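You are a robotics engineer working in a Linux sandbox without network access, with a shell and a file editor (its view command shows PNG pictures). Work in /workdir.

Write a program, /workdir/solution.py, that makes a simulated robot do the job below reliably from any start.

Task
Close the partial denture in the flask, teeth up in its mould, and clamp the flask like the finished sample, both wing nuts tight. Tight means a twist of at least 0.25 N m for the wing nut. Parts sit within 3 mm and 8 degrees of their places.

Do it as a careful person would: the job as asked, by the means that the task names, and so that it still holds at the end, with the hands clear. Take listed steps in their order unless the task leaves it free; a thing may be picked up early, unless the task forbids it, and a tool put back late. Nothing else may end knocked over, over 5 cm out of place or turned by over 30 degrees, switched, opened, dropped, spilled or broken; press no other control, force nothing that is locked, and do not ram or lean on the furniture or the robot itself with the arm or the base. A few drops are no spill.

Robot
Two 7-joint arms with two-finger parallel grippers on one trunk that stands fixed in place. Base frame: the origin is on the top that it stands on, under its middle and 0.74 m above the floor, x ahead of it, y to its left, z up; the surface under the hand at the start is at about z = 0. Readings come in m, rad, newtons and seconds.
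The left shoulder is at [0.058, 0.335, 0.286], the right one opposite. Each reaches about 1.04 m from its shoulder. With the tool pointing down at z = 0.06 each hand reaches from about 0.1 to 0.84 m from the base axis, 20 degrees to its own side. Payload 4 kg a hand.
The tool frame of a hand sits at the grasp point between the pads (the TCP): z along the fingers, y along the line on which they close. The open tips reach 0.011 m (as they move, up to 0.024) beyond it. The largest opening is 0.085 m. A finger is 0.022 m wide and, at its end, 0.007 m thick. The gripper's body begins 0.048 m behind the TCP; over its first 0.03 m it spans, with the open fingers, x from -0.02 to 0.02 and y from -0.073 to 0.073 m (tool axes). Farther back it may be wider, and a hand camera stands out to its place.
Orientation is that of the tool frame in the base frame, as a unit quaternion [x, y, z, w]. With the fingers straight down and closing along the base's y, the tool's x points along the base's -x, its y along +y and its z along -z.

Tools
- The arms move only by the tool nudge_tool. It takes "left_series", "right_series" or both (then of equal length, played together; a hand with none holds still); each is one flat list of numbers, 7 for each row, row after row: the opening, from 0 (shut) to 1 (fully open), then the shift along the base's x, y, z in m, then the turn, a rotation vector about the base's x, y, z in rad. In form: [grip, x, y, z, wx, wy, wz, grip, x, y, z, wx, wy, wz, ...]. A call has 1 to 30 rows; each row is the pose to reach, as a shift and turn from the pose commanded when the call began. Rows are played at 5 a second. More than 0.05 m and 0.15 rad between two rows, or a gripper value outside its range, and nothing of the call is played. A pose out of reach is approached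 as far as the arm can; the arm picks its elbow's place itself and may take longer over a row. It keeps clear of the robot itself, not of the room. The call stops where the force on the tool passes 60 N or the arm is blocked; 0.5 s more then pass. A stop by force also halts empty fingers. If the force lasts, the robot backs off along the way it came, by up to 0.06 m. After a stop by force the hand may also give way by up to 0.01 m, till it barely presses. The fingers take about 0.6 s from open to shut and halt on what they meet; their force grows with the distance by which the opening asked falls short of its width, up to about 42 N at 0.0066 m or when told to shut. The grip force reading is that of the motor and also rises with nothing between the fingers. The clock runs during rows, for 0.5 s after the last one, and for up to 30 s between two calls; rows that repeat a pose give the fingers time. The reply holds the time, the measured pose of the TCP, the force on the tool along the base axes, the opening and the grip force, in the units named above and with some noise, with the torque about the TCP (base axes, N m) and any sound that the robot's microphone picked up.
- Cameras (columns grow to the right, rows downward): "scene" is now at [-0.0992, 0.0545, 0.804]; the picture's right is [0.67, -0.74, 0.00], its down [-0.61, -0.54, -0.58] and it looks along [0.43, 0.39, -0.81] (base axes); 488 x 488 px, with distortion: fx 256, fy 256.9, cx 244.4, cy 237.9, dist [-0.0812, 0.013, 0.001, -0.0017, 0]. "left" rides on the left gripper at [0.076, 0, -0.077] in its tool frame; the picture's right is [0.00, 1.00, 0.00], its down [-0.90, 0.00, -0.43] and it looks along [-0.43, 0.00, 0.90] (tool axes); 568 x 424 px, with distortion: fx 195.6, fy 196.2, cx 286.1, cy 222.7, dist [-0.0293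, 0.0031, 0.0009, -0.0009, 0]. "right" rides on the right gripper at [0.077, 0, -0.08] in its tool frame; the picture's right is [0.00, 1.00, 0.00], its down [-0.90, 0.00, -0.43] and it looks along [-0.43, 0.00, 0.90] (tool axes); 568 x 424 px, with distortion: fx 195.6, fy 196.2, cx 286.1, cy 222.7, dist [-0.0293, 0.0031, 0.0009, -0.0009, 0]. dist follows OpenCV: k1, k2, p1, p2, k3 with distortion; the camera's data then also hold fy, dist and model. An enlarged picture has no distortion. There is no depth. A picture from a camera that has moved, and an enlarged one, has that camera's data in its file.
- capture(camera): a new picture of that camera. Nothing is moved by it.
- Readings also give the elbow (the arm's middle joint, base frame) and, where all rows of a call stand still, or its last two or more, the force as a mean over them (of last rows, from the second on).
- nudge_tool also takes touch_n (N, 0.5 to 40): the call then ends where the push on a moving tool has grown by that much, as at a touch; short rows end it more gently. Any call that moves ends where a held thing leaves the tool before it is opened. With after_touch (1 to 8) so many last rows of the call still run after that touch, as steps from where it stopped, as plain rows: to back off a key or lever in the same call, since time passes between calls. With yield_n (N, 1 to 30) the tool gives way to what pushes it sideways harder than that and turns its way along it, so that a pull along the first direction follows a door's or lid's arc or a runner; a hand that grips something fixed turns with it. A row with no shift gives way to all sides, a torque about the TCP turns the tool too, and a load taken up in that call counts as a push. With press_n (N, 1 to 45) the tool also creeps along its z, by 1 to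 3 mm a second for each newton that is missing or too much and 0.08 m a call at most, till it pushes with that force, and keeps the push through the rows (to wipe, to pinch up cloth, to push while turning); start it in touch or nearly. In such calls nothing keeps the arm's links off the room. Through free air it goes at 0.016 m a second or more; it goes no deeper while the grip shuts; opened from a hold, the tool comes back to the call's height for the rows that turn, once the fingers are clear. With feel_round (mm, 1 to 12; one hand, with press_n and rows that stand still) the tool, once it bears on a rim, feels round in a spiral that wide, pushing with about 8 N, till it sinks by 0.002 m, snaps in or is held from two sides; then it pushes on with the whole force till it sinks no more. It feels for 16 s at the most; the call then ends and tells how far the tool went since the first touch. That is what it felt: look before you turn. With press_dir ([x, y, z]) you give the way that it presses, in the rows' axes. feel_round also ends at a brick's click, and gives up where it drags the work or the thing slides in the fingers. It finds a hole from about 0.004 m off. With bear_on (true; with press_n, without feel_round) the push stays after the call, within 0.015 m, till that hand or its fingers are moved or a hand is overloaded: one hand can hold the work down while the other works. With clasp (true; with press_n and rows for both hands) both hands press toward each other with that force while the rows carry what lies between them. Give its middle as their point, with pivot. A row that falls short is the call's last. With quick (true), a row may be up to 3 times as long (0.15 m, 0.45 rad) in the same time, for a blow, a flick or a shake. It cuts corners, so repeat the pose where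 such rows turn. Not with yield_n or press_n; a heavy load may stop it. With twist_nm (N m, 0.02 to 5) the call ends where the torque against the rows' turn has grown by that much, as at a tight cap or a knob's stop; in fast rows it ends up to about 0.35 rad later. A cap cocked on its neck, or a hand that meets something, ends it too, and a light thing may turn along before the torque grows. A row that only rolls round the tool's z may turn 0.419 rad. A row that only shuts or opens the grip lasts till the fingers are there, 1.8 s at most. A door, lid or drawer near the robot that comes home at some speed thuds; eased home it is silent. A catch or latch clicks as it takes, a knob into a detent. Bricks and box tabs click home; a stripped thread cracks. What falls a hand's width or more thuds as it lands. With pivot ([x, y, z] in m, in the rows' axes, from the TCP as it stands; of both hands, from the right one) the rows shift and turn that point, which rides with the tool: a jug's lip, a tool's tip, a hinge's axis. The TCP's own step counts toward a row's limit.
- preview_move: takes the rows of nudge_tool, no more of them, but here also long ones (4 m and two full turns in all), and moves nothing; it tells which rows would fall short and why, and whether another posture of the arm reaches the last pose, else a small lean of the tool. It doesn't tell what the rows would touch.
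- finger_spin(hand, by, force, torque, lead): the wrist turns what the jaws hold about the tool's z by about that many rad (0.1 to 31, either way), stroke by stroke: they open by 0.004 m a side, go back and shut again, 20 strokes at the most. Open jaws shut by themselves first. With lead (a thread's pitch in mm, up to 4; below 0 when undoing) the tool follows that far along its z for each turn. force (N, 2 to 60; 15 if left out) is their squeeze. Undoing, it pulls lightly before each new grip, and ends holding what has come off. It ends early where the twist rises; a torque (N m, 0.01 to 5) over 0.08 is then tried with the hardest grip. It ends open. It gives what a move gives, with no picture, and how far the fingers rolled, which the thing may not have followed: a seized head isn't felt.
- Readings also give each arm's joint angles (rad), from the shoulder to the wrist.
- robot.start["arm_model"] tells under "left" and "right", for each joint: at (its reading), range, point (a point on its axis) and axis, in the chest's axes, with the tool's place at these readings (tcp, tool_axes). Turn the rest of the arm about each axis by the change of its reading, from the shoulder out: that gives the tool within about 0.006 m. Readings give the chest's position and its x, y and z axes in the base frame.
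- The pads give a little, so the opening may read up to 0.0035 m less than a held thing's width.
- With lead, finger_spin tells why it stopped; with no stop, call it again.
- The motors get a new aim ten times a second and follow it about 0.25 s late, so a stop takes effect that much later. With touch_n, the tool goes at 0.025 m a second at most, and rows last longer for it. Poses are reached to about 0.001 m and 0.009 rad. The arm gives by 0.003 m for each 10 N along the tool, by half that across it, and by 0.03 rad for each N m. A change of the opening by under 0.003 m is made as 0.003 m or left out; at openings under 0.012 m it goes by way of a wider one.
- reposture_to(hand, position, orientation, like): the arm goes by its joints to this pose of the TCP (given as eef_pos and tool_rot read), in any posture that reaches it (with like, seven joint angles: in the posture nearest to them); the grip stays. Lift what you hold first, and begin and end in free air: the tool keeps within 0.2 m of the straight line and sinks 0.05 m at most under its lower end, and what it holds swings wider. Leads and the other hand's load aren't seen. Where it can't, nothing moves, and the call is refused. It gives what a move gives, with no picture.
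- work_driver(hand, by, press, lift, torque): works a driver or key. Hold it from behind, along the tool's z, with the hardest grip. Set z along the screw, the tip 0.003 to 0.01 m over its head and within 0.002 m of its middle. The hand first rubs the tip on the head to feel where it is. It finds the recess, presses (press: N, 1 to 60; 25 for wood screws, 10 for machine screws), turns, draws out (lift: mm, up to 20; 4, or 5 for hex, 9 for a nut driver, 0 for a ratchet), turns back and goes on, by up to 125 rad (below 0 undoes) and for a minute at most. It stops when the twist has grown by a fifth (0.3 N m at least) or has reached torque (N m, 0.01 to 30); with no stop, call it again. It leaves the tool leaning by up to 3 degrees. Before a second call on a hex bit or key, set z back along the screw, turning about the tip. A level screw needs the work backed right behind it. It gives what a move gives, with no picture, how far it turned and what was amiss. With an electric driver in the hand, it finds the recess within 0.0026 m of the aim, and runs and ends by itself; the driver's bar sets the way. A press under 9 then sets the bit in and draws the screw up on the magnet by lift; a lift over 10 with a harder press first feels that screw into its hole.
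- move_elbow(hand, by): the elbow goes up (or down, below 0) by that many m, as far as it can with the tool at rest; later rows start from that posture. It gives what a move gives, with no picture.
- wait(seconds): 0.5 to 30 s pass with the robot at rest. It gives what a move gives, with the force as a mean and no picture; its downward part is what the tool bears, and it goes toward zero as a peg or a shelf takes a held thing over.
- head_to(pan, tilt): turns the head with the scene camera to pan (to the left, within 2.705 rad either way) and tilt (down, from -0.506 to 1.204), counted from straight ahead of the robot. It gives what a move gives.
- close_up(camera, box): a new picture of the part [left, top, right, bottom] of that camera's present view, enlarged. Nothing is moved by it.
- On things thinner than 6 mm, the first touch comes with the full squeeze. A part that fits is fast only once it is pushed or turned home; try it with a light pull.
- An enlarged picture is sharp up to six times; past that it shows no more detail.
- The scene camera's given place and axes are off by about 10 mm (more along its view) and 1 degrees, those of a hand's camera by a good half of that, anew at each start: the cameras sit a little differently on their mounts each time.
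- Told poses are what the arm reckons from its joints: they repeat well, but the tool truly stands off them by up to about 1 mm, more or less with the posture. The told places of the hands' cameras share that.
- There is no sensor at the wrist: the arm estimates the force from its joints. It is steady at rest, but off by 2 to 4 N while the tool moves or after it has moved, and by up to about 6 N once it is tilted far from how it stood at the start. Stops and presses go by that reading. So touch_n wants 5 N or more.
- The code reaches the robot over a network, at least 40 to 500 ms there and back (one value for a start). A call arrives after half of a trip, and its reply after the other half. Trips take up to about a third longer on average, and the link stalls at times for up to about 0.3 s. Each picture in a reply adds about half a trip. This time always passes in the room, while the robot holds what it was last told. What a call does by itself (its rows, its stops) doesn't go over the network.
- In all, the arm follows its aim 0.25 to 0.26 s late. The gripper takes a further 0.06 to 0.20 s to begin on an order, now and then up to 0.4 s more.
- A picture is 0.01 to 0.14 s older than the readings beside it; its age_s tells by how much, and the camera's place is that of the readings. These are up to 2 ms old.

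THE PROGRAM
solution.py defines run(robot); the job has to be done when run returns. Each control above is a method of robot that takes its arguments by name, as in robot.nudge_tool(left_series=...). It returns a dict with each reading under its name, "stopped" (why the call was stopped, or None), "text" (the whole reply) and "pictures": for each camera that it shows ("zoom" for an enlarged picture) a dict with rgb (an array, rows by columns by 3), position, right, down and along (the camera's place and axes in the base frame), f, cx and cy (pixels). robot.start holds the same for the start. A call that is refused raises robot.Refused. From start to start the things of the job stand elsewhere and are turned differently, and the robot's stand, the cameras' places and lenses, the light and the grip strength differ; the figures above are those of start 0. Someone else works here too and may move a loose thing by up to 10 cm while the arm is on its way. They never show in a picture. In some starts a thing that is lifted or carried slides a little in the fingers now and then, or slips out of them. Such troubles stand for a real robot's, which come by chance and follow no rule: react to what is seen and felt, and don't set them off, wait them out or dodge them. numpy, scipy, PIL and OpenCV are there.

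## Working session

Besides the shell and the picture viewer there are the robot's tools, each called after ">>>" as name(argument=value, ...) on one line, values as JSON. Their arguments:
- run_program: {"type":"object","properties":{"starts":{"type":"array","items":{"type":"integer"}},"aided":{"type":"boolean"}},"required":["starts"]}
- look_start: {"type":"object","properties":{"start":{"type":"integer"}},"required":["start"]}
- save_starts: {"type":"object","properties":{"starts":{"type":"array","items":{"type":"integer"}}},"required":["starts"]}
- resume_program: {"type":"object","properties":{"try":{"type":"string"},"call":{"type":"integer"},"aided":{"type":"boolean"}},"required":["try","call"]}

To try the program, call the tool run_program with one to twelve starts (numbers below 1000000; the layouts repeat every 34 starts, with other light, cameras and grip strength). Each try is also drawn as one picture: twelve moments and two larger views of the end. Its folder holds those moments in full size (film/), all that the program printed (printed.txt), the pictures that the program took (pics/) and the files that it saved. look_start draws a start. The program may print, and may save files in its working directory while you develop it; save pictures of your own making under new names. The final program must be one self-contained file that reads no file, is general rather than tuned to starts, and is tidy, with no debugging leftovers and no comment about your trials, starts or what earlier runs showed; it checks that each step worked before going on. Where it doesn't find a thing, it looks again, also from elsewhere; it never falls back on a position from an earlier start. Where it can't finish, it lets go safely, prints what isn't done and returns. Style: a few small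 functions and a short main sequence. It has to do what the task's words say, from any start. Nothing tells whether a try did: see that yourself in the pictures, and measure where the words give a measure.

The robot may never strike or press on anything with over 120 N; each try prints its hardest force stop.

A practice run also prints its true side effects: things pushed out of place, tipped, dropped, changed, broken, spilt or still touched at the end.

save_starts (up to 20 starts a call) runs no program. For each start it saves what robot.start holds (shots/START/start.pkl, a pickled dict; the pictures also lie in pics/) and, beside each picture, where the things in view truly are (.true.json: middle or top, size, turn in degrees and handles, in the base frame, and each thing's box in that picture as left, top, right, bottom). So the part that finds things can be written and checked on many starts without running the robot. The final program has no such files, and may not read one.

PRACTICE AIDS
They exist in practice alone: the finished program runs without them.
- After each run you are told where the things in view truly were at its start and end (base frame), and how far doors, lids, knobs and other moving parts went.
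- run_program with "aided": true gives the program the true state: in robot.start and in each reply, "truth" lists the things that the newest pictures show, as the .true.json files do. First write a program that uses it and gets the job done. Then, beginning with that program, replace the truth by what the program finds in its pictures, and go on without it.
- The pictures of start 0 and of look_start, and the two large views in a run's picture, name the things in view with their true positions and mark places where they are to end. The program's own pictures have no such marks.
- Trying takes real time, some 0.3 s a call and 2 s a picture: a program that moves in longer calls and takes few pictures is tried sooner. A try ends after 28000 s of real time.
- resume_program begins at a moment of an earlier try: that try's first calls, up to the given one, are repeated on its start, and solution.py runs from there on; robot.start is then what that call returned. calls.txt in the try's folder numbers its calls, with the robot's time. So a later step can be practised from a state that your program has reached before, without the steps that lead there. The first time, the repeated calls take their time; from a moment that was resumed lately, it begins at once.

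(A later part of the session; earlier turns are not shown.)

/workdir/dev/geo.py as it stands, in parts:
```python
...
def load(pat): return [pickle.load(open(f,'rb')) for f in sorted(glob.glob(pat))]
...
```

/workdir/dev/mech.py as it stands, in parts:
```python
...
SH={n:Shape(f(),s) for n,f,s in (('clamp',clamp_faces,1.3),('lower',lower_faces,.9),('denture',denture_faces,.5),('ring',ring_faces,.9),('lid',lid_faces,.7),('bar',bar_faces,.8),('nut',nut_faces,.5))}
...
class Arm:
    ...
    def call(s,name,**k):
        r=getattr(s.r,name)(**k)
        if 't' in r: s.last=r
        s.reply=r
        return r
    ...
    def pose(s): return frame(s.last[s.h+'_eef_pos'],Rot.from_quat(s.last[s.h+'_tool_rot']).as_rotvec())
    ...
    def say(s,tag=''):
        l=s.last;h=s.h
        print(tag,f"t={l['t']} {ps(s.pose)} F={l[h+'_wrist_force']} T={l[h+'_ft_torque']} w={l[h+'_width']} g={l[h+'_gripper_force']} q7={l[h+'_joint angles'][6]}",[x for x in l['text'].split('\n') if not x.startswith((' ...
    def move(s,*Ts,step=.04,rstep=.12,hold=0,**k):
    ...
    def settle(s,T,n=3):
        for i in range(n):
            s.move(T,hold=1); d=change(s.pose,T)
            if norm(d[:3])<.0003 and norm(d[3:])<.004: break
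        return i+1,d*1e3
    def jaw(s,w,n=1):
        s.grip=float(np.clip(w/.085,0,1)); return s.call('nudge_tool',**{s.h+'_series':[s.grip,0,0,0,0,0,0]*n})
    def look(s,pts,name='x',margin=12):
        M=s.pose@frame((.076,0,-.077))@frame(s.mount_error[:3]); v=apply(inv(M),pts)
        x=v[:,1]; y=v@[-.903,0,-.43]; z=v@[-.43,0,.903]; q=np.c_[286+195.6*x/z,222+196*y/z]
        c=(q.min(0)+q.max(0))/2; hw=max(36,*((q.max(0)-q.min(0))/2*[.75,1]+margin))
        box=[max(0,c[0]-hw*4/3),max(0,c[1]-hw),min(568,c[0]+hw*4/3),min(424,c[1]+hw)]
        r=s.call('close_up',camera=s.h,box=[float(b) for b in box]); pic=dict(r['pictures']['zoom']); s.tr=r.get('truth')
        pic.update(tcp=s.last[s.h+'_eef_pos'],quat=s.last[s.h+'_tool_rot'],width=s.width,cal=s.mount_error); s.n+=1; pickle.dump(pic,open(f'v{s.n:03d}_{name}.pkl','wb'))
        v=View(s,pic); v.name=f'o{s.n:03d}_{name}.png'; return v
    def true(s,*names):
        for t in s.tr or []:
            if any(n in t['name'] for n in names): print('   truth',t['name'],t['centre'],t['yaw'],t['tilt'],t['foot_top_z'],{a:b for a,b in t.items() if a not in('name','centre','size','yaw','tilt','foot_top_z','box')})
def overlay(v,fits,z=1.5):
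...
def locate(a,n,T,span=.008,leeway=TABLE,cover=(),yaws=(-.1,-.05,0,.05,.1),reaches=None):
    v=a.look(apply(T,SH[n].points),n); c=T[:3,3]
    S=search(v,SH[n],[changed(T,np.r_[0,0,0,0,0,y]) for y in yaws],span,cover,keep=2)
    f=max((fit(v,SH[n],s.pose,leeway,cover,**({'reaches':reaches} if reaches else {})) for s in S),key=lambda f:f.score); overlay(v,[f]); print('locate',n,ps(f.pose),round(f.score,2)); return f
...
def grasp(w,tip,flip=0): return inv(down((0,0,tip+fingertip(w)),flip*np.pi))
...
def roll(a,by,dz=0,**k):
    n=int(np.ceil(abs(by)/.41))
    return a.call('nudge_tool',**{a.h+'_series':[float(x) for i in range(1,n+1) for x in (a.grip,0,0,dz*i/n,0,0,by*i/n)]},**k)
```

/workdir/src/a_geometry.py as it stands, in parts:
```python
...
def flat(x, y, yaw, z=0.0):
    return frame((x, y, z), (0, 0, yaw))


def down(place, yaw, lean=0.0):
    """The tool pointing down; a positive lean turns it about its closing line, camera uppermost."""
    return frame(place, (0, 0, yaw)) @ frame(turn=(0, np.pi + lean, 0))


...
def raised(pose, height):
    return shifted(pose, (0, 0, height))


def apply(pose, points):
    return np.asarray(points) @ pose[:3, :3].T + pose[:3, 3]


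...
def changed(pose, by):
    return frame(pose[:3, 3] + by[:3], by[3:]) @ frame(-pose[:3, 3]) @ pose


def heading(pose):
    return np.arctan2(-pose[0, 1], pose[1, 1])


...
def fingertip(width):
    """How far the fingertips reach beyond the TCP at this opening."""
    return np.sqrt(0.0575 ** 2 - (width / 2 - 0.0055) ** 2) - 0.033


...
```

```bash
cd /workdir; tail -n 2 runs/014_start0/calls.txt; cat > solution.py <<'E'
exec(open('/workdir/dev/mech.py').read())
def run(robot):
    a=Arm(robot,'left',[0.0041,0.0065,-0.0169,0.0098,-0.0073,-0.0016]); d=np.radians
    G=grasp(.017,.004,1)
    def tr():
        a.look(apply(a.pose@G,SH['nut'].points),'nut_tr')
        print('   ',[(t['name'][:10],t['centre'],t['yaw'],t['foot_top_z'][0]) for t in a.tr if ('nut' in t['name'] and t['centre'][2]>.05) or 'clamp' in t['name'] or 'bar' in t['name']],a.last["left joints allow a turn about the tool's z of"],a.last['left_elbow'])
    a.jaw(.052); N=flat(.3720,.5970,d(-56),.084); a.move(raised(a.pose,.01))
    N=locate(a,'nut',N,span=.003,leeway=(.002,.002,.002,.004,.004,.1)).pose; N=flat(*N[:2,3],heading(N),.0838)
    g=N@inv(G); a.move(raised(changed(g,np.r_[0,0,0,0,0,-np.pi/2]),.01),raised(changed(g,np.r_[0,0,0,0,0,0]),.0)) if 0 else None
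    y0=heading(g); print('grip yaw',np.degrees(y0),np.degrees(heading(a.pose)))
    a.move(raised(g,.01)); a.say('a'); tr(); roll(a,np.pi); a.move(changed(g,np.r_[0,0,0,0,0,np.pi])); a.say('b'); tr()
    for i in range(9):
        a.jaw(0); r=roll(a,-np.pi,-.000625,twist_nm=.25); 
        if i%4==0 or r['stopped']: a.say('turned'); tr()
        a.jaw(.052); roll(a,np.pi)
    a.say('end'); tr()
E
```

```text
323 507.6 s finger_spin
324 507.7 s close_up
```

>>> resume_program(try="014_start0", call=323, aided=true)

```text
start 0: the program ran to its end; ended at 597 s after 50 calls; force stops 0; side effects: none; picture: runs/015_start0/film.png
truly, at the start (base frame, m): flask clamp middle [0.429, 0.599, 0.047], turned 1.0 degrees; lower flask half middle [0.467, 0.446, 0.016], turned 173.0 degrees; partial denture middle [0.223, 0.511, 0.008], turned -144.0 degrees; flask ring middle [0.246, 0.714, 0.012], turned -63.0 degrees; flask lid middle [0.338, 0.425, 0.008], turned 58.0 degrees; pressure bar middle [0.211, 0.355, 0.005], turned 92.0 degrees; wing nut middle [0.254, 0.597, 0.009], turned 69.0 degrees; wing nut middle [0.353, 0.73, 0.009], turned 139.0 degrees; folded yellow t-shirt middle [0.352, -0.105, 0.031], turned 91.0 degrees; folded yellow t-shirt middle [0.349, -0.109, 0.01], turned 89.0 degrees; finished sample middle [0.104, 0.52, 0.049], turned 105.0 degrees
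truly, at the end (base frame, m): flask clamp middle [0.431, 0.597, 0.047], turned 0.0 degrees; lower flask half middle [0.431, 0.596, 0.028], turned -179.0 degrees; flask ring middle [0.432, 0.596, 0.046], turned 1.0 degrees; flask lid middle [0.432, 0.596, 0.06], turned 1.0 degrees; pressure bar middle [0.431, 0.596, 0.072], turned 0.0 degrees; wing nut middle [0.489, 0.597, 0.089], turned 69.0 degrees; wing nut middle [0.373, 0.596, 0.089], turned -51.0 degrees; finished sample middle [0.104, 0.52, 0.049], turned 105.0 degrees; folded yellow t-shirt middle [0.352, -0.105, 0.031], turned 91.0 degrees; folded yellow t-shirt middle [0.349, -0.109, 0.01], turned 89.0 degrees; sample sign middle [-0.011, 0.52, 0.081], turned 90.0 degrees; gauze box middle [-0.046, 0.74, 0.03], turned 81.0 degrees
0.3049, 0.5381]
turned t=519.6 [372.00 596.80 110.90 | -57.74 0.11 -179.80] F=[0.8, 1.1, 0.0] T=[0.02, -0.37, 0.01] w=0.0168 g=41.1 q7=1.059 []
    [('flask clam', [0.431, 0.597, 0.047], 0.0, 0.0), ('pressure b', [0.432, 0.596, 0.072], 0.0, 0.067), ('wing nut', [0.489, 0.597, 0.089], 69.0, 0.078), ('wing nut', [0.373, 0.597, 0.094], 124.0, 0.083)] [2.443, -5.934] [0.1229, 0.5869, 0.6132]
turned t=538.0 [372.10 596.80 109.80 | -1.49 -0.23 -180.00] F=[-1.4, 0.6, -0.4] T=[-0.09, -0.22, -0.16] w=0.0168 g=41.7 q7=0.613 ['stopped in row 6 (left hand): the torque grew by the amount asked; the commanded pose is now the measured one']
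    [('flask clam', [0.431, 0.597, 0.047], 0.0, 0.0), ('pressure b', [0.431, 0.596, 0.072], 0.0, 0.067), ('wing nut', [0.489, 0.597, 0.089], 69.0, 0.078), ('wing nut', [0.373, 0.597, 0.093], -180.0, 0.082)] [3.491, -4.887] [0.1921, 0.4871, 0.653]
turned t=555.2 [370.90 596.50 108.20 | -1.83 -0.11 -179.65] F=[-5.3, -1.6, -0.2] T=[-0.12, -0.11, 0.05] w=0.0168 g=41.8 q7=0.07 []
    [('flask clam', [0.431, 0.597, 0.047], 0.0, 0.0), ('pressure b', [0.431, 0.596, 0.072], 0.0, 0.067), ('wing nut', [0.489, 0.597, 0.089], 69.0, 0.078), ('wing nut', [0.373, 0.597, 0.091], -179.0, 0.081)] [3.491, -4.887] [0.122, 0.5899, 0.6111]
turned t=563.2 [372.60 596.00 108.40 | 126.66 -0.41 -179.79] F=[-0.5, 1.3, 0.5] T=[-0.18, -0.15, -0.09] w=0.0168 g=41.6 q7=-0.977 ['stopped in row 3 (left hand): the torque grew by the amount asked; the commanded pose is now the measured one']
    [('flask clam', [0.431, 0.597, 0.047], 0.0, 0.0), ('pressure b', [0.431, 0.596, 0.072], 0.0, 0.067), ('wing nut', [0.489, 0.597, 0.089], 69.0, 0.078), ('wing nut', [0.373, 0.597, 0.091], 128.0, 0.081)] [5.585, -2.618] [0.2951, 0.3789, 0.6321]
turned t=592.4 [371.50 597.00 106.40 | 108.55 -0.78 -179.72] F=[-0.8, 3.3, -0.4] T=[0.06, -0.07, -0.04] w=0.0168 g=41.9 q7=-1.115 []
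    [('flask clam', [0.431, 0.597, 0.047], 0.0, 0.0), ('pressure b', [0.431, 0.596, 0.072], 0.0, 0.067), ('wing nut', [0.489, 0.597, 0.089], 69.0, 0.078), ('wing nut', [0.373, 0.597, 0.089], -51.0, 0.079)] [5.411, -2.967] [0.226, 0.451, 0.6528]
end t=597.1 [371.90 596.20 107.20 | -71.04 -0.56 -179.60] F=[-1.5, -0.2, -0.4] T=[-0.08, -0.14, 0.11] w=0.0515 g=0.1 q7=-3.061 []
    [('flask clam', [0.431, 0.597, 0.047], 0.0, 0.0), ('pressure b', [0.431, 0.596, 0.072], 0.0, 0.067), ('wing nut', [0.489, 0.597, 0.089], 69.0, 0.078), ('wing nut', [0.373, 0.596, 0.089], -51.0, 0.079)] [6.283, 0.0] [0.481, 0.338, 0.2801]
```

```bash
cd /workdir; cut -c1-330 runs/015_start0/printed.txt | head -n 6;  tail -n 2 runs/015_start0/calls.txt
```

```text
locate nut [371.97 596.88 84.73 | -57.84 0.01 -0.02] 0.65
grip yaw 122.1563807531158 151.87233082719
a t=511.3 [371.10 596.50 121.50 | -58.31 -0.04 -179.84] F=[-0.6, 0.9, 0.8] T=[-0.12, -0.22, -0.07] w=0.0521 g=0.0 q7=1.447 []
    [('flask clam', [0.431, 0.597, 0.047], 0.0, 0.0), ('pressure b', [0.432, 0.596, 0.072], 0.0, 0.067), ('wing nut', [0.489, 0.597, 0.089], 69.0, 0.078), ('wing nut', [0.373, 0.597, 0.094], -56.0, 0.084)] [2.443, -5.934] [0.164, 0.5091, 0.652]
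b t=515.5 [370.80 596.00 111.80 | 122.36 0.06 -179.90] F=[-0.6, 1.1, 1.3] T=[-0.22, -0.06, -0.03] w=0.0521 g=0.1 q7=-0.468 []
    [('flask clam', [0.431, 0.597, 0.047], 0.0, 0.0), ('pressure b', [0.432, 0.596, 0.072], 0.0, 0.067), ('wing nut', [0.489, 0.597, 0.089], 69.0, 0.078), ('wing nut', [0.373, 0.597, 0.094], -56.0, 0.084)] [5.585, -2.793] [0.3962, 0.3049, 0.5381]
372 597.1 s nudge_tool
373 597.2 s close_up
```

```bash
cd /workdir; ls runs; cat solution.py | head -5; python - <<'E'
import pickle
s=pickle.load(open('shots/0/start.pkl','rb'))
print(s.keys()); 
import json
print(json.dumps(s['arm_model'],default=lambda x:x.tolist())[:2500])
E
```

```text
002_start1
004_start0
005_start0
006_start20
007_start0
008_start0
009_start0
010_start0
011_start0
012_start0
013_start0
014_start0
015_start0
exec(open('/workdir/dev/mech.py').read())
def run(robot):
    a=Arm(robot,'left',[0.0041,0.0065,-0.0169,0.0098,-0.0073,-0.0016]); d=np.radians
    G=grasp(.017,.004,1)
    def tr():
dict_keys(['stopped', 'text', 't', 'left_eef_pos', 'left_tool_rot', 'left_wrist_force', 'left_ft_torque', 'left_width', 'left_gripper_force', 'left_joint angles', 'left_elbow', 'right_eef_pos', 'right_tool_rot', 'right_wrist_force', 'right_ft_torque', 'right_width', 'right_gripper_force', 'right_joint angles', 'right_elbow', 'chest position', 'chest axes', 'head pan, tilt', 'pictures', 'arm_model'])
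{"left": {"at": [-0.30456, 0.45099, 0.42289, 1.40098, -0.18361, 1.32977, -2.4089], "range": [[-3.05433, 3.05433], [-2.19911, 2.19911], [-3.05433, 3.05433], [0.03491, 2.53073], [-3.05433, 3.05433], [-2.04204, 2.04204], [-3.05433, 3.05433]], "point": [[0.06, 0.33, -0.1283], [0.0584, 0.3351, 0.0], [0.144, 0.3687, 0.1894], [0.2354, 0.3914, 0.3776], [0.3896, 0.5221, 0.3265], [0.4661, 0.5909, 0.3011], [0.4659, 0.5909, 0.1336]], "axis": [[0.0, 0.0, -1.0], [-0.2999, 0.954, 0.0], [0.4158, 0.1307, 0.9], [-0.6258, 0.7592, 0.1789], [0.7206, 0.6506, -0.2396], [-0.6698, 0.7425, 0.0016], [-0.0018, 0.0005, -1.0]], "slides": [false, false, false, false, false, false, false], "tcp": [0.4656, 0.5909, -0.0084], "tool_axes": [[-1.0, -0.0013, 0.0018], [-0.0013, 1.0, 0.0005], [-0.0018, 0.0005, -1.0]]}, "right": {"at": [0.87179, 0.42132, 0.02251, 1.32174, -0.00942, 1.39766, 2.29197], "range": [[-3.05433, 3.05433], [-2.19911, 2.19911], [-3.05433, 3.05433], [0.03491, 2.53073], [-3.05433, 3.05433], [-2.04204, 2.04204], [-3.05433, 3.05433]], "point": [[0.06, -0.33, -0.1283], [0.0641, -0.3335, 0.0], [0.1244, -0.2717, 0.192], [0.1749, -0.2016, 0.3839], [0.3057, -0.0432, 0.3481], [0.3745, 0.0353, 0.33], [0.3744, 0.0355, 0.1625]], "axis": [[0.0, 0.0, 1.0], [-0.7655, 0.6434, 0.0], [-0.2632, -0.3131, -0.9125], [-0.7521, 0.659, -0.0092], [-0.6504, -0.74, 0.1714], [-0.7511, 0.6602, 0.0001], [-0.0004, -0.0007, 1.0]], "slides": [false, false, false, false, false, false, false], "tcp": [0.3745, 0.0356, 0.0205], "tool_axes": [[-1.0, 0.0, -0.0004], [0.0, 1.0, 0.0007], [0.0004, 0.0007, -1.0]]}}
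```

```bash
cd /workdir; cat > solution.py <<'E'
exec(open('/workdir/dev/mech.py').read())
def run(robot):
    a=Arm(robot,'left',[0.0041,0.0065,-0.0169,0.0098,-0.0073,-0.0016]); d=np.radians
    G=grasp(.017,.004,1)
    def tr():
        a.look(apply(a.pose@G,SH['nut'].points),'nut_tr')
        return [(t['name'][:3],t['yaw'],t['foot_top_z'][0]) for t in a.tr if ('nut' in t['name'] and t['centre'][2]>.05) or 'clamp' in t['name'] or 'bar' in t['name']]
    def brief(tag):
        l=a.last; print(tag,round(np.degrees(heading(a.pose)),1),l['left_wrist_force'],l['left_ft_torque'],l['left_width'],[x for x in l['text'].split('\n') if 'sound' in x or 'heard' in x or 'stopped' in x],tr())
    roll(a,-np.pi); a.say('unwound')
    a.move(down((.3720,.5965,.0787+.004+fingertip(.017)),d(129+180-0)) if 0 else down((.3720,.5965,.0787+.004+fingertip(.017)),d(-51+180)),hold=1); a.say('at')
    roll(a,np.pi)
    for i in range(2):
        a.jaw(0); roll(a,-np.pi,-.000625); brief('run2'); a.jaw(.052); roll(a,np.pi)
    a.move(raised(a.pose,.04)); N=flat(.4880,.5975,d(69),.0782); g=down((.488,.5975,.0782+.004+fingertip(.017)),d(-111)); a.move(raised(g,.04),raised(g,.012),hold=1)
    N=locate(a,'nut',N,span=.003,leeway=(.002,.002,.002,.004,.004,.1)).pose; g=down((*N[:2,3],g[2,3]),heading(N)+np.pi); a.settle(g); a.say('at1')
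    for s in range(4):
        a.jaw(0,3); brief('closed'); stop=False
        for i in range(9):
            a.move(changed(a.pose,np.r_[0,0,0,0,0,-np.pi/9]),hold=3); brief('t')
            if a.last['left_ft_torque'][2]>.5: stop=True; break
        a.jaw(.052,4); brief('open')
        if stop: break
        roll(a,np.pi)
E
```

```text
(no output)
```

>>> resume_program(try="015_start0", call=372, aided=true)

```text
start 0: the program ran to its end; ended at 703 s after 84 calls; force stops 0; side effects: none; picture: runs/016_start0/film.png
truly, at the start (base frame, m): flask clamp middle [0.429, 0.599, 0.047], turned 1.0 degrees; lower flask half middle [0.467, 0.446, 0.016], turned 173.0 degrees; partial denture middle [0.223, 0.511, 0.008], turned -144.0 degrees; flask ring middle [0.246, 0.714, 0.012], turned -63.0 degrees; flask lid middle [0.338, 0.425, 0.008], turned 58.0 degrees; pressure bar middle [0.211, 0.355, 0.005], turned 92.0 degrees; wing nut middle [0.254, 0.597, 0.009], turned 69.0 degrees; wing nut middle [0.353, 0.73, 0.009], turned 139.0 degrees; folded yellow t-shirt middle [0.352, -0.105, 0.031], turned 91.0 degrees; folded yellow t-shirt middle [0.349, -0.109, 0.01], turned 89.0 degrees; finished sample middle [0.104, 0.52, 0.049], turned 105.0 degrees
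truly, at the end (base frame, m): flask clamp middle [0.426, 0.618, 0.047], turned -19.0 degrees; lower flask half middle [0.427, 0.617, 0.028], turned 161.0 degrees; flask ring middle [0.427, 0.617, 0.046], turned -19.0 degrees; flask lid middle [0.427, 0.616, 0.06], turned -19.0 degrees; pressure bar middle [0.427, 0.617, 0.072], turned -19.0 degrees; wing nut middle [0.481, 0.599, 0.087], turned -39.0 degrees; wing nut middle [0.372, 0.637, 0.088], turned -70.0 degrees; folded yellow t-shirt middle [0.352, -0.105, 0.031], turned 91.0 degrees; folded yellow t-shirt middle [0.349, -0.109, 0.01], turned 89.0 degrees; finished sample middle [0.104, 0.52, 0.049], turned 105.0 degrees
.0, 0.067), ('win', -150.0, 0.077), ('win', -51.0, 0.078)]
t -170.5 [2.9, -0.5, 1.0] [-0.11, 0.04, -0.14] 0.0168 [] [('fla', 0.0, 0.0), ('pre', 0.0, 0.067), ('win', -170.0, 0.077), ('win', -51.0, 0.078)]
t 169.4 [1.1, -1.9, 0.2] [0.1, -0.07, 0.08] 0.0168 [] [('fla', 0.0, 0.0), ('pre', 0.0, 0.067), ('win', 170.0, 0.077), ('win', -51.0, 0.078)]
t 149.4 [0.8, -1.7, 0.1] [-0.14, -0.34, 0.09] 0.0168 [] [('fla', 0.0, 0.0), ('pre', 0.0, 0.067), ('win', 150.0, 0.077), ('win', -51.0, 0.078)]
t 129.1 [1.6, -1.4, 0.6] [-0.1, -0.05, -0.09] 0.0168 [] [('fla', 0.0, 0.0), ('pre', 0.0, 0.067), ('win', 129.0, 0.077), ('win', -51.0, 0.078)]
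t 109.1 [1.5, -0.2, 0.8] [-0.27, 0.0, 0.04] 0.0168 [] [('fla', 0.0, 0.0), ('pre', 0.0, 0.067), ('win', 109.0, 0.077), ('win', -51.0, 0.078)]
t 89.4 [1.7, -1.0, -0.1] [0.0, -0.2, 0.04] 0.0168 [] [('fla', 0.0, 0.0), ('pre', 0.0, 0.067), ('win', 90.0, 0.077), ('win', -51.0, 0.078)]
t 69.5 [1.8, -2.7, -0.7] [0.1, -0.16, 0.12] 0.0168 [] [('fla', 0.0, 0.0), ('pre', 0.0, 0.067), ('win', 70.0, 0.077), ('win', -51.0, 0.078)]
open 69.5 [-1.4, -0.8, -1.4] [0.14, -0.09, 0.02] 0.0521 [] [('fla', 0.0, 0.0), ('pre', 0.0, 0.067), ('win', 70.0, 0.077), ('win', -51.0, 0.078)]
closed -110.5 [0.4, -0.7, 0.3] [-0.23, -0.35, 0.02] 0.0168 [] [('fla', 0.0, 0.0), ('pre', 0.0, 0.067), ('win', 70.0, 0.077), ('win', -51.0, 0.078)]
t -130.5 [2.1, -1.6, -0.7] [-0.27, 0.04, 0.0] 0.0168 [] [('fla', 0.0, 0.0), ('pre', 0.0, 0.067), ('win', 50.0, 0.077), ('win', -51.0, 0.078)]
t -150.2 [2.3, -0.5, -0.9] [-0.16, -0.24, -0.06] 0.0168 [] [('fla', 0.0, 0.0), ('pre', 0.0, 0.067), ('win', 43.0, 0.077), ('win', -51.0, 0.078)]
t -170.4 [0.3, -0.4, 0.3] [-0.37, -0.39, 0.15] 0.0168 [] [('fla', 0.0, 0.0), ('pre', 0.0, 0.067), ('win', 37.0, 0.077), ('win', -51.0, 0.078)]
t 169.9 [1.2, -2.5, 0.1] [-0.26, -0.12, 0.27] 0.0168 [] [('fla', 0.0, 0.0), ('pre', 0.0, 0.067), ('win', 19.0, 0.077), ('win', -51.0, 0.078)]
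t 150.2 [1.3, -2.2, 1.8] [-0.15, -0.08, 0.31] 0.0172 [] [('fla', 0.0, 0.0), ('pre', 0.0, 0.067), ('win', 0.0, 0.077), ('win', -51.0, 0.078)]
t 130.5 [-0.7, -1.9, -0.3] [-0.22, -0.19, 0.33] 0.0172 [] [('fla', -3.0, 0.0), ('pre', -2.0, 0.067), ('win', -19.0, 0.077), ('win', -54.0, 0.078)]
t 110.7 [-10.3, -1.1, 3.2] [-0.2, 0.23, 0.57] 0.0172 [] [('fla', -19.0, 0.0), ('pre', -19.0, 0.067), ('win', -39.0, 0.077), ('win', -70.0, 0.078)]
open 110.7 [-0.8, 1.9, -0.3] [-0.28, 0.02, 0.1] 0.0521 [] [('fla', -19.0, 0.0), ('pre', -19.0, 0.067), ('win', -39.0, 0.077), ('win', -70.0, 0.078)]
```

```bash
cd /workdir; cut -c1-220 runs/016_start0/printed.txt | head -n 40;  tail -n 2 runs/016_start0/calls.txt
```

```text
unwound t=600.0 [371.90 596.10 106.90 | 108.30 -0.68 -179.37] F=[0.3, 2.1, 0.2] T=[-0.42, -0.02, -0.09] w=0.0515 g=0.0 q7=-1.112 []
at t=606.2 [371.60 596.30 107.00 | -50.31 0.37 179.70] F=[-1.0, 1.0, 0.6] T=[-0.23, -0.08, 0.05] w=0.0515 g=0.0 q7=1.131 []
run2 129.4 [1.4, -0.7, 1.0] [0.08, -0.1, 0.0] 0.0168 [] [('fla', 0.0, 0.0), ('pre', 0.0, 0.067), ('win', 69.0, 0.078), ('win', 129.0, 0.078)]
run2 129.7 [-2.3, 3.2, -0.1] [0.18, 0.02, 0.11] 0.0168 [] [('fla', 0.0, 0.0), ('pre', 0.0, 0.067), ('win', 69.0, 0.078), ('win', -51.0, 0.078)]
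locate nut [486.97 598.39 78.64 | 69.66 -0.02 0.08] 0.56
at1 t=634.5 [486.70 598.90 107.20 | 69.48 -0.16 -179.97] F=[0.0, 0.8, -0.4] T=[-0.17, 0.15, 0.12] w=0.0521 g=0.1 q7=-0.033 []
closed -110.6 [2.0, 0.6, -0.6] [-0.18, -0.01, 0.19] 0.0168 [] [('fla', 0.0, 0.0), ('pre', 0.0, 0.067), ('win', 69.0, 0.078), ('win', -51.0, 0.078)]
t -130.3 [2.9, 1.3, -0.6] [-0.07, -0.1, -0.01] 0.0168 [] [('fla', 0.0, 0.0), ('pre', 0.0, 0.067), ('win', 49.0, 0.078), ('win', -51.0, 0.078)]
t -150.5 [2.5, 1.2, 1.5] [-0.1, -0.11, 0.03] 0.0168 [] [('fla', 0.0, 0.0), ('pre', 0.0, 0.067), ('win', 29.0, 0.078), ('win', -51.0, 0.078)]
t -170.8 [4.7, 1.4, -0.1] [-0.2, -0.14, 0.02] 0.0168 [] [('fla', 0.0, 0.0), ('pre', 0.0, 0.067), ('win', 9.0, 0.078), ('win', -51.0, 0.078)]
t 169.8 [0.8, -0.7, 0.2] [0.02, -0.19, -0.03] 0.0168 [] [('fla', 0.0, 0.0), ('pre', 0.0, 0.067), ('win', -11.0, 0.078), ('win', -51.0, 0.078)]
t 149.6 [0.6, -0.8, -0.5] [-0.17, -0.32, 0.03] 0.0168 [] [('fla', 0.0, 0.0), ('pre', 0.0, 0.067), ('win', -31.0, 0.078), ('win', -51.0, 0.078)]
t 129.7 [0.2, -0.3, 0.1] [-0.16, -0.29, 0.05] 0.0168 [] [('fla', 0.0, 0.0), ('pre', 0.0, 0.067), ('win', -51.0, 0.078), ('win', -51.0, 0.078)]
t 109.6 [0.9, -0.7, -0.6] [-0.26, -0.41, 0.1] 0.0168 [] [('fla', 0.0, 0.0), ('pre', 0.0, 0.067), ('win', -71.0, 0.078), ('win', -51.0, 0.078)]
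t 89.6 [2.7, -1.4, -0.1] [-0.08, 0.01, -0.05] 0.0168 [] [('fla', 0.0, 0.0), ('pre', 0.0, 0.067), ('win', -90.0, 0.078), ('win', -51.0, 0.078)]
t 69.5 [1.2, -1.7, -0.2] [-0.06, -0.18, -0.04] 0.0168 [] [('fla', 0.0, 0.0), ('pre', 0.0, 0.067), ('win', -111.0, 0.077), ('win', -51.0, 0.078)]
open 69.5 [0.0, 0.6, -0.8] [-0.13, 0.01, -0.06] 0.0521 [] [('fla', 0.0, 0.0), ('pre', 0.0, 0.067), ('win', -111.0, 0.077), ('win', -51.0, 0.078)]
closed -110.7 [2.1, 1.5, 0.5] [-0.35, -0.12, 0.04] 0.0168 [] [('fla', 0.0, 0.0), ('pre', 0.0, 0.067), ('win', -111.0, 0.077), ('win', -51.0, 0.078)]
t -130.5 [2.4, 1.5, 0.0] [-0.34, -0.15, 0.08] 0.0168 [] [('fla', 0.0, 0.0), ('pre', 0.0, 0.067), ('win', -130.0, 0.077), ('win', -51.0, 0.078)]
t -150.3 [2.8, 2.1, 1.1] [-0.14, 0.06, -0.11] 0.0168 [] [('fla', 0.0, 0.0), ('pre', 0.0, 0.067), ('win', -150.0, 0.077), ('win', -51.0, 0.078)]
t -170.5 [2.9, -0.5, 1.0] [-0.11, 0.04, -0.14] 0.0168 [] [('fla', 0.0, 0.0), ('pre', 0.0, 0.067), ('win', -170.0, 0.077), ('win', -51.0, 0.078)]
t 169.4 [1.1, -1.9, 0.2] [0.1, -0.07, 0.08] 0.0168 [] [('fla', 0.0, 0.0), ('pre', 0.0, 0.067), ('win', 170.0, 0.077), ('win', -51.0, 0.078)]
t 149.4 [0.8, -1.7, 0.1] [-0.14, -0.34, 0.09] 0.0168 [] [('fla', 0.0, 0.0), ('pre', 0.0, 0.067), ('win', 150.0, 0.077), ('win', -51.0, 0.078)]
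t 129.1 [1.6, -1.4, 0.6] [-0.1, -0.05, -0.09] 0.0168 [] [('fla', 0.0, 0.0), ('pre', 0.0, 0.067), ('win', 129.0, 0.077), ('win', -51.0, 0.078)]
t 109.1 [1.5, -0.2, 0.8] [-0.27, 0.0, 0.04] 0.0168 [] [('fla', 0.0, 0.0), ('pre', 0.0, 0.067), ('win', 109.0, 0.077), ('win', -51.0, 0.078)]
t 89.4 [1.7, -1.0, -0.1] [0.0, -0.2, 0.04] 0.0168 [] [('fla', 0.0, 0.0), ('pre', 0.0, 0.067), ('win', 90.0, 0.077), ('win', -51.0, 0.078)]
t 69.5 [1.8, -2.7, -0.7] [0.1, -0.16, 0.12] 0.0168 [] [('fla', 0.0, 0.0), ('pre', 0.0, 0.067), ('win', 70.0, 0.077), ('win', -51.0, 0.078)]
open 69.5 [-1.4, -0.8, -1.4] [0.14, -0.09, 0.02] 0.0521 [] [('fla', 0.0, 0.0), ('pre', 0.0, 0.067), ('win', 70.0, 0.077), ('win', -51.0, 0.078)]
closed -110.5 [0.4, -0.7, 0.3] [-0.23, -0.35, 0.02] 0.0168 [] [('fla', 0.0, 0.0), ('pre', 0.0, 0.067), ('win', 70.0, 0.077), ('win', -51.0, 0.078)]
t -130.5 [2.1, -1.6, -0.7] [-0.27, 0.04, 0.0] 0.0168 [] [('fla', 0.0, 0.0), ('pre', 0.0, 0.067), ('win', 50.0, 0.077), ('win', -51.0, 0.078)]
t -150.2 [2.3, -0.5, -0.9] [-0.16, -0.24, -0.06] 0.0168 [] [('fla', 0.0, 0.0), ('pre', 0.0, 0.067), ('win', 43.0, 0.077), ('win', -51.0, 0.078)]
t -170.4 [0.3, -0.4, 0.3] [-0.37, -0.39, 0.15] 0.0168 [] [('fla', 0.0, 0.0), ('pre', 0.0, 0.067), ('win', 37.0, 0.077), ('win', -51.0, 0.078)]
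t 169.9 [1.2, -2.5, 0.1] [-0.26, -0.12, 0.27] 0.0168 [] [('fla', 0.0, 0.0), ('pre', 0.0, 0.067), ('win', 19.0, 0.077), ('win', -51.0, 0.078)]
t 150.2 [1.3, -2.2, 1.8] [-0.15, -0.08, 0.31] 0.0172 [] [('fla', 0.0, 0.0), ('pre', 0.0, 0.067), ('win', 0.0, 0.077), ('win', -51.0, 0.078)]
t 130.5 [-0.7, -1.9, -0.3] [-0.22, -0.19, 0.33] 0.0172 [] [('fla', -3.0, 0.0), ('pre', -2.0, 0.067), ('win', -19.0, 0.077), ('win', -54.0, 0.078)]
t 110.7 [-10.3, -1.1, 3.2] [-0.2, 0.23, 0.57] 0.0172 [] [('fla', -19.0, 0.0), ('pre', -19.0, 0.067), ('win', -39.0, 0.077), ('win', -70.0, 0.078)]
open 110.7 [-0.8, 1.9, -0.3] [-0.28, 0.02, 0.1] 0.0521 [] [('fla', -19.0, 0.0), ('pre', -19.0, 0.067), ('win', -39.0, 0.077), ('win', -70.0, 0.078)]
455 702.7 s nudge_tool
456 702.8 s close_up
```

```bash
cd /workdir; cat > solution.py <<'E'
exec(open('/workdir/dev/mech.py').read())
def run(robot):
    a=Arm(robot,'left',[0.0041,0.0065,-0.0169,0.0098,-0.0073,-0.0016]); d=np.radians
    G=grasp(.017,.004,1)
    def tr():
        a.look(apply(a.pose@G,SH['nut'].points),'nut_tr')
        return [(t['name'][:3],t['yaw'],t['foot_top_z'][0]) for t in a.tr if ('nut' in t['name'] and t['centre'][2]>.05) or 'clamp' in t['name']]
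    def brief(tag,n=4):
        txt=[x for x in a.last['text'].split('\n') if 'sound' in x or 'heard' in x or 'stopped' in x or 'crack' in x]
        T=[a.last['left_ft_torque'][2]]+[a.call('wait',seconds=.5)['left_ft_torque'][2] for _ in range(n)]
        l=a.last; print(tag,round(np.degrees(heading(a.pose)),1),round(a.pose[2,3]*1e3,1),l['left_wrist_force'],T,round(np.mean(T),2),l['left_width'],txt,tr()); return np.mean(T)
    a.move(raised(a.pose,.04)); N=flat(.3705,.6375,d(-70),.0775); g=down((.3705,.6375,.077+.005+fingertip(.017)),d(-70)); a.move(changed(raised(a.pose,0),np.r_[0,0,0,0,0,1.5]),raised(g,.04),raised(g,.012),hold=1); a.say('over')
    N=locate(a,'nut',N,span=.003,leeway=(.002,.002,.002,.004,.004,.1)).pose; g=down((*N[:2,3],g[2,3]),heading(N)); a.settle(g); a.say('at2')
    a.jaw(0,3); brief('closed')
    for i in range(12):
        a.move(changed(a.pose,np.r_[0,0,0,0,0,-d(12)]))
        if brief('t')>.42: break
    for i in range(4):
        a.move(changed(a.pose,np.r_[0,0,0,0,0,-d(8)]),hold=3,press_n=25,bear_on=True); brief('p')
    a.jaw(.052,4); brief('open')
E
```

```text
(no output)
```

>>> resume_program(try="016_start0", call=455, aided=true)

```text
start 0: the program ran to its end; ended at 820 s after 115 calls; force stops 0; side effects: wj flask bar is still touched; picture: runs/017_start0/film.png
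truly, at the start (base frame, m): flask clamp middle [0.429, 0.599, 0.047], turned 1.0 degrees; lower flask half middle [0.467, 0.446, 0.016], turned 173.0 degrees; partial denture middle [0.223, 0.511, 0.008], turned -144.0 degrees; flask ring middle [0.246, 0.714, 0.012], turned -63.0 degrees; flask lid middle [0.338, 0.425, 0.008], turned 58.0 degrees; pressure bar middle [0.211, 0.355, 0.005], turned 92.0 degrees; wing nut middle [0.254, 0.597, 0.009], turned 69.0 degrees; wing nut middle [0.353, 0.73, 0.009], turned 139.0 degrees; folded yellow t-shirt middle [0.352, -0.105, 0.031], turned 91.0 degrees; folded yellow t-shirt middle [0.349, -0.109, 0.01], turned 89.0 degrees; finished sample middle [0.104, 0.52, 0.049], turned 105.0 degrees
truly, at the end (base frame, m): flask clamp middle [0.426, 0.618, 0.047], turned -19.0 degrees; lower flask half middle [0.427, 0.617, 0.028], turned 161.0 degrees; flask ring middle [0.427, 0.617, 0.046], turned -19.0 degrees; flask lid middle [0.427, 0.617, 0.059], turned -19.0 degrees; pressure bar middle [0.427, 0.618, 0.072], turned -19.0 degrees; wing nut middle [0.481, 0.599, 0.087], turned -39.0 degrees; wing nut middle [0.371, 0.637, 0.088], turned 142.0 degrees; finished sample middle [0.104, 0.52, 0.049], turned 105.0 degrees; folded yellow t-shirt middle [0.352, -0.105, 0.031], turned 91.0 degrees; folded yellow t-shirt middle [0.349, -0.109, 0.01], turned 89.0 degrees; sample sign middle [-0.011, 0.52, 0.081], turned 90.0 degrees; gauze box middle [-0.046, 0.74, 0.03], turned 81.0 degrees
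-81.9 106.9 [1.6, 1.2, -0.1] [0.16, 0.13, 0.12, 0.13, 0.13] 0.13 0.0168 [] [('fla', -19.0, 0.0), ('win', -39.0, 0.077), ('win', -82.0, 0.078)]
t -93.8 106.8 [1.6, 0.4, 0.1] [0.05, -0.01, 0.0, -0.01, -0.02] 0.0 0.0168 [] [('fla', -19.0, 0.0), ('win', -39.0, 0.077), ('win', -94.0, 0.078)]
t -106.1 106.8 [1.8, 1.2, 0.1] [0.19, 0.1, 0.1, 0.09, 0.07] 0.11 0.0168 [] [('fla', -19.0, 0.0), ('win', -39.0, 0.077), ('win', -106.0, 0.078)]
t -117.9 106.7 [1.4, 2.2, 0.2] [0.15, 0.07, 0.05, 0.04, 0.06] 0.07 0.0168 [] [('fla', -19.0, 0.0), ('win', -39.0, 0.077), ('win', -117.0, 0.078)]
t -129.9 106.6 [2.4, 1.6, 0.4] [0.15, 0.03, 0.02, 0.03, 0.0] 0.05 0.0168 [] [('fla', -19.0, 0.0), ('win', -39.0, 0.077), ('win', -126.0, 0.078)]
t -141.8 106.8 [0.9, -1.0, -0.7] [0.13, 0.02, 0.03, -0.03, -0.01] 0.03 0.0168 [] [('fla', -19.0, 0.0), ('win', -39.0, 0.077), ('win', -127.0, 0.077)]
t -153.8 106.8 [1.2, -0.8, 0.2] [0.13, 0.07, 0.03, 0.0, 0.02] 0.05 0.0168 [] [('fla', -19.0, 0.0), ('win', -39.0, 0.077), ('win', -134.0, 0.077)]
t -166.0 106.6 [1.1, -1.3, 0.6] [0.07, -0.01, -0.04, -0.05, -0.05] -0.02 0.0168 [] [('fla', -19.0, 0.0), ('win', -39.0, 0.077), ('win', -144.0, 0.077)]
t -177.9 106.5 [-1.9, 1.2, -0.6] [0.1, 0.03, 0.02, 0.02, -0.01] 0.03 0.0168 [] [('fla', -19.0, 0.0), ('win', -39.0, 0.077), ('win', -152.0, 0.077)]
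t 170.1 106.5 [-1.4, 0.8, -0.1] [-0.01, -0.1, -0.15, -0.15, -0.22] -0.13 0.0168 [] [('fla', -19.0, 0.0), ('win', -39.0, 0.077), ('win', -164.0, 0.077)]
t 158.2 106.4 [-1.8, 1.3, 1.1] [0.12, -0.03, -0.04, -0.07, -0.03] -0.01 0.0168 [] [('fla', -19.0, 0.0), ('win', -39.0, 0.077), ('win', -176.0, 0.077)]
t 146.2 106.5 [-0.6, 2.2, 0.4] [0.18, 0.03, 0.02, 0.07, 0.04] 0.07 0.0168 [] [('fla', -19.0, 0.0), ('win', -39.0, 0.077), ('win', 173.0, 0.077)]
p 138.3 106.4 [-3.6, -4.0, 23.6] [-0.08, -0.11, -0.11, -0.13, -0.09] -0.1 0.0168 [] [('fla', -19.0, 0.0), ('win', -39.0, 0.077), ('win', 165.0, 0.077)]
p 130.1 106.2 [-3.5, -2.9, 26.4] [0.27, 0.23, 0.23, 0.17, 0.2] 0.22 0.0168 [] [('fla', -19.0, 0.0), ('win', -39.0, 0.077), ('win', 157.0, 0.077)]
p 122.1 106.0 [-2.2, -2.1, 23.8] [0.24, 0.2, 0.2, 0.2, 0.18] 0.2 0.0168 [] [('fla', -19.0, 0.0), ('win', -39.0, 0.077), ('win', 150.0, 0.077)]
p 114.3 105.9 [-2.6, -2.9, 26.1] [0.06, 0.03, 0.0, 0.01, 0.0] 0.02 0.0168 [] [('fla', -19.0, 0.0), ('win', -39.0, 0.077), ('win', 142.0, 0.077)]
open 114.2 95.7 [-0.5, 1.8, 5.2] [0.07, 0.06, 0.08, 0.08, 0.07] 0.07 0.0528 [] [('fla', -19.0, 0.0), ('win', -39.0, 0.077), ('win', 142.0, 0.077)]
```

```bash
cd /workdir; cut -c1-220 runs/017_start0/printed.txt | head -n 10;  tail -n 2 runs/017_start0/calls.txt
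```

```text
over t=710.6 [369.70 637.40 117.50 | 109.95 -0.03 -179.84] F=[-1.1, 1.1, 0.7] T=[-0.19, -0.11, -0.03] w=0.0521 g=0.0 q7=-0.087 []
locate nut [369.78 637.85 78.99 | -69.65 0.02 0.05] 0.44
at2 t=714.0 [369.60 637.20 106.90 | 109.95 0.44 179.83] F=[-0.6, 2.8, 1.2] T=[-0.44, -0.07, 0.01] w=0.0521 g=0.1 q7=-0.075 []
closed -70.0 106.9 [1.2, 3.5, 1.4] [-0.05, -0.03, -0.04, -0.05, -0.04] -0.04 0.0168 [] [('fla', -19.0, 0.0), ('win', -39.0, 0.077), ('win', -70.0, 0.078)]
t -81.9 106.9 [1.6, 1.2, -0.1] [0.16, 0.13, 0.12, 0.13, 0.13] 0.13 0.0168 [] [('fla', -19.0, 0.0), ('win', -39.0, 0.077), ('win', -82.0, 0.078)]
t -93.8 106.8 [1.6, 0.4, 0.1] [0.05, -0.01, 0.0, -0.01, -0.02] 0.0 0.0168 [] [('fla', -19.0, 0.0), ('win', -39.0, 0.077), ('win', -94.0, 0.078)]
t -106.1 106.8 [1.8, 1.2, 0.1] [0.19, 0.1, 0.1, 0.09, 0.07] 0.11 0.0168 [] [('fla', -19.0, 0.0), ('win', -39.0, 0.077), ('win', -106.0, 0.078)]
t -117.9 106.7 [1.4, 2.2, 0.2] [0.15, 0.07, 0.05, 0.04, 0.06] 0.07 0.0168 [] [('fla', -19.0, 0.0), ('win', -39.0, 0.077), ('win', -117.0, 0.078)]
t -129.9 106.6 [2.4, 1.6, 0.4] [0.15, 0.03, 0.02, 0.03, 0.0] 0.05 0.0168 [] [('fla', -19.0, 0.0), ('win', -39.0, 0.077), ('win', -126.0, 0.078)]
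t -141.8 106.8 [0.9, -1.0, -0.7] [0.13, 0.02, 0.03, -0.03, -0.01] 0.03 0.0168 [] [('fla', -19.0, 0.0), ('win', -39.0, 0.077), ('win', -127.0, 0.077)]
569 819.5 s wait
570 819.6 s close_up
```

```bash
cd /workdir; cat > solution.py <<'E'
exec(open('/workdir/dev/mech.py').read())
def run(robot):
    a=Arm(robot,'left',[0.0041,0.0065,-0.0169,0.0098,-0.0073,-0.0016]); d=np.radians
    G=grasp(.017,.004,1)
    def tr():
        a.look(apply(a.pose@G,SH['nut'].points),'nut_tr')
        return [(t['name'][:3],t['yaw'],t['foot_top_z'][0]) for t in a.tr if ('nut' in t['name'] and t['centre'][2]>.05) or 'clamp' in t['name']]
    def brief(tag,n=1):
        txt=[x for x in a.last['text'].split('\n') if 'sound' in x or 'heard' in x or 'stopped' in x or 'crack' in x]
        T=[a.last['left_ft_torque'][2]]+[a.call('wait',seconds=.5)['left_ft_torque'][2] for _ in range(n)]
        l=a.last; print(tag,round(np.degrees(heading(a.pose)),1),round(a.pose[2,3]*1e3,1),l['left_wrist_force'],T,l['left_width'],txt,tr()); return np.mean(T)
    a.move(raised(a.pose,.012)); roll(a,np.pi); g=down((.3698,.6376,.077+.005+fingertip(.017)),d(142+180)); a.settle(g); a.say('at2')
    a.jaw(0,3); brief('closed')
    for i in range(14):
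        a.move(changed(a.pose,np.r_[0,0,0,0,0,-d(14)]),hold=2,press_n=25); brief('p')
    a.jaw(.052,4); brief('open')
E
```

```text
(no output)
```

>>> resume_program(try="017_start0", call=569, aided=true)

```text
start 0: the program ran to its end; ended at 875 s after 53 calls; force stops 0; side effects: none; picture: runs/018_start0/film.png
truly, at the start (base frame, m): flask clamp middle [0.429, 0.599, 0.047], turned 1.0 degrees; lower flask half middle [0.467, 0.446, 0.016], turned 173.0 degrees; partial denture middle [0.223, 0.511, 0.008], turned -144.0 degrees; flask ring middle [0.246, 0.714, 0.012], turned -63.0 degrees; flask lid middle [0.338, 0.425, 0.008], turned 58.0 degrees; pressure bar middle [0.211, 0.355, 0.005], turned 92.0 degrees; wing nut middle [0.254, 0.597, 0.009], turned 69.0 degrees; wing nut middle [0.353, 0.73, 0.009], turned 139.0 degrees; folded yellow t-shirt middle [0.352, -0.105, 0.031], turned 91.0 degrees; folded yellow t-shirt middle [0.349, -0.109, 0.01], turned 89.0 degrees; finished sample middle [0.104, 0.52, 0.049], turned 105.0 degrees
truly, at the end (base frame, m): flask clamp middle [0.354, 0.575, 0.047], turned -111.0 degrees; lower flask half middle [0.354, 0.575, 0.028], turned 69.0 degrees; flask ring middle [0.353, 0.574, 0.046], turned -111.0 degrees; flask lid middle [0.353, 0.574, 0.059], turned -111.0 degrees; pressure bar middle [0.354, 0.575, 0.072], turned -112.0 degrees; wing nut middle [0.333, 0.521, 0.087], turned -128.0 degrees; wing nut middle [0.376, 0.629, 0.087], turned -21.0 degrees; finished sample middle [0.104, 0.52, 0.049], turned 105.0 degrees; folded yellow t-shirt middle [0.352, -0.105, 0.031], turned 91.0 degrees; folded yellow t-shirt middle [0.349, -0.109, 0.01], turned 89.0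 degrees; sample sign middle [-0.011, 0.52, 0.081], turned 90.0 degrees; gauze box middle [-0.046, 0.74, 0.03], turned 81.0 degrees
at2 t=827.8 [370.20 637.10 106.30 | 141.82 -0.54 -179.81] F=[-0.7, 1.3, 0.5] T=[0.02, -0.03, 0.0] w=0.0521 g=0.1 q7=-0.618 []
closed -38.2 105.9 [-1.3, 3.4, 0.8] [0.09, 0.11] 0.0168 [] [('fla', -19.0, 0.0), ('win', -39.0, 0.077), ('win', 142.0, 0.077)]
p -52.0 104.5 [-4.5, -2.2, 24.1] [0.0, -0.04] 0.0168 [] [('fla', -19.0, 0.0), ('win', -39.0, 0.077), ('win', 142.0, 0.077)]
p -66.1 102.1 [-4.0, -2.8, 24.5] [0.18, 0.15] 0.0168 [] [('fla', -19.0, 0.0), ('win', -39.0, 0.077), ('win', 141.0, 0.077)]
p -80.0 101.9 [-3.1, -1.5, 24.5] [0.23, 0.21] 0.0168 [] [('fla', -19.0, 0.0), ('win', -39.0, 0.077), ('win', 129.0, 0.077)]
p -93.9 101.7 [-3.2, -1.4, 25.0] [0.12, 0.12] 0.0168 [] [('fla', -19.0, 0.0), ('win', -39.0, 0.077), ('win', 115.0, 0.077)]
p -108.0 101.6 [-3.9, -1.6, 25.1] [0.07, 0.03] 0.0168 [] [('fla', -19.0, 0.0), ('win', -39.0, 0.077), ('win', 101.0, 0.077)]
p -121.8 101.4 [-4.0, -2.9, 25.1] [0.25, -0.03] 0.0172 [] [('fla', -19.0, 0.0), ('win', -39.0, 0.077), ('win', 88.0, 0.077)]
p -136.1 101.2 [-4.6, -2.9, 24.8] [0.07, 0.0] 0.0168 [] [('fla', -19.0, 0.0), ('win', -37.0, 0.077), ('win', 73.0, 0.077)]
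p -148.2 101.2 [-2.8, -3.0, 25.3] [1.02, 1.04] 0.0182 [] [('fla', -26.0, 0.0), ('win', -43.0, 0.077), ('win', 64.0, 0.077)]
p -162.5 101.1 [0.0, -3.2, 26.7] [1.03, 0.99] 0.0182 [] [('fla', -40.0, 0.0), ('win', -58.0, 0.077), ('win', 50.0, 0.077)]
p -176.7 101.4 [3.0, -2.6, 24.4] [0.99, 0.92] 0.0182 [] [('fla', -55.0, 0.0), ('win', -72.0, 0.077), ('win', 35.0, 0.077)]
p 169.3 101.0 [6.2, -4.9, 23.3] [0.94, 0.84] 0.0182 [] [('fla', -68.0, 0.0), ('win', -86.0, 0.077), ('win', 21.0, 0.077)]
p 155.3 101.0 [5.0, -8.1, 26.3] [0.75, 0.74] 0.0182 [] [('fla', -82.0, 0.0), ('win', -100.0, 0.077), ('win', 7.0, 0.077)]
p 141.1 100.8 [3.3, -12.6, 26.0] [0.73, 0.68] 0.0182 [] [('fla', -97.0, 0.0), ('win', -114.0, 0.077), ('win', -7.0, 0.077)]
p 126.7 101.0 [1.5, -14.5, 24.8] [0.67, 0.59] 0.0175 [] [('fla', -111.0, 0.0), ('win', -129.0, 0.077), ('win', -22.0, 0.077)]
open 126.9 100.5 [-1.0, 1.6, 1.3] [-0.02, -0.02] 0.0525 [] [('fla', -111.0, 0.0), ('win', -128.0, 0.077), ('win', -21.0, 0.077)]
```

```bash
cd /workdir; tail -n 2 runs/018_start0/calls.txt; cat > solution.py <<'E'
exec(open('/workdir/dev/mech.py').read())
def run(robot):
    a=Arm(robot,'left',[0.0041,0.0065,-0.0169,0.0098,-0.0073,-0.0016]); d=np.radians
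    G=grasp(.017,.004,1)
    def tr():
        a.look(apply(a.pose@G,SH['nut'].points),'nut_tr')
        return [(t['name'][:3],t['yaw'],t['foot_top_z'][0]) for t in a.tr if ('nut' in t['name'] and t['centre'][2]>.05) or 'clamp' in t['name']]
    def brief(tag,n=1):
        txt=[x[:60] for x in a.last['text'].split('\n') if 'sound' in x or 'heard' in x or 'stopped' in x or 'crack' in x]
        T=[a.last['left_ft_torque'][2]]+[a.call('wait',seconds=.5)['left_ft_torque'][2] for _ in range(n)]
        l=a.last; print(tag,round(np.degrees(heading(a.pose)),1),round(a.pose[2,3]*1e3,1),l['left_wrist_force'],T,l['left_width'],txt,tr()); return np.mean(T)
    def twist(by,step,**k):
        n=int(abs(by)/step); return a.call('nudge_tool',left_series=[float(x) for i in range(1,n+1) for x in (0,0,0,0,0,0,by*i/n)],**k)
    a.jaw(.06); a.move(raised(a.pose,.04)); N=flat(.332,.5215,d(-128),.077); g=down((.332,.5215,.077+.008+fingertip(.04)),d(-128-90+360+0)); a.move(raised(g,.04),raised(g,.02),hold=1); a.say('over')
    N=locate(a,'nut',N,span=.004,leeway=(.002,.002,.001,.004,.004,.1)).pose; g=down((*N[:2,3],g[2,3]),heading(N)-np.pi/2); a.settle(g); a.say('at1')
    a.jaw(0,3); brief('closed')
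    twist(-.6,.03,twist_nm=.35); brief('tighten .35')
    twist(-.3,.03,twist_nm=.35); brief('tighten +.35')
    a.jaw(.06,3); brief('open'); a.jaw(0,3); brief('closed')
    twist(-.5,.03,twist_nm=.6,press_n=20); brief('tighten .6 pressed')
    a.jaw(.06,3); brief('open'); a.jaw(0,3); brief('closed')
    twist(.5,.03,twist_nm=.35); brief('loosen .35')
    twist(.2,.03); brief('loosen')
    twist(.2,.03); brief('loosen')
    twist(-.2,.03); brief('tighten')
    twist(-.2,.03); brief('tighten')
    a.jaw(.06,4); brief('open')
E
```

```text
621 874.5 s wait
622 874.6 s close_up
```

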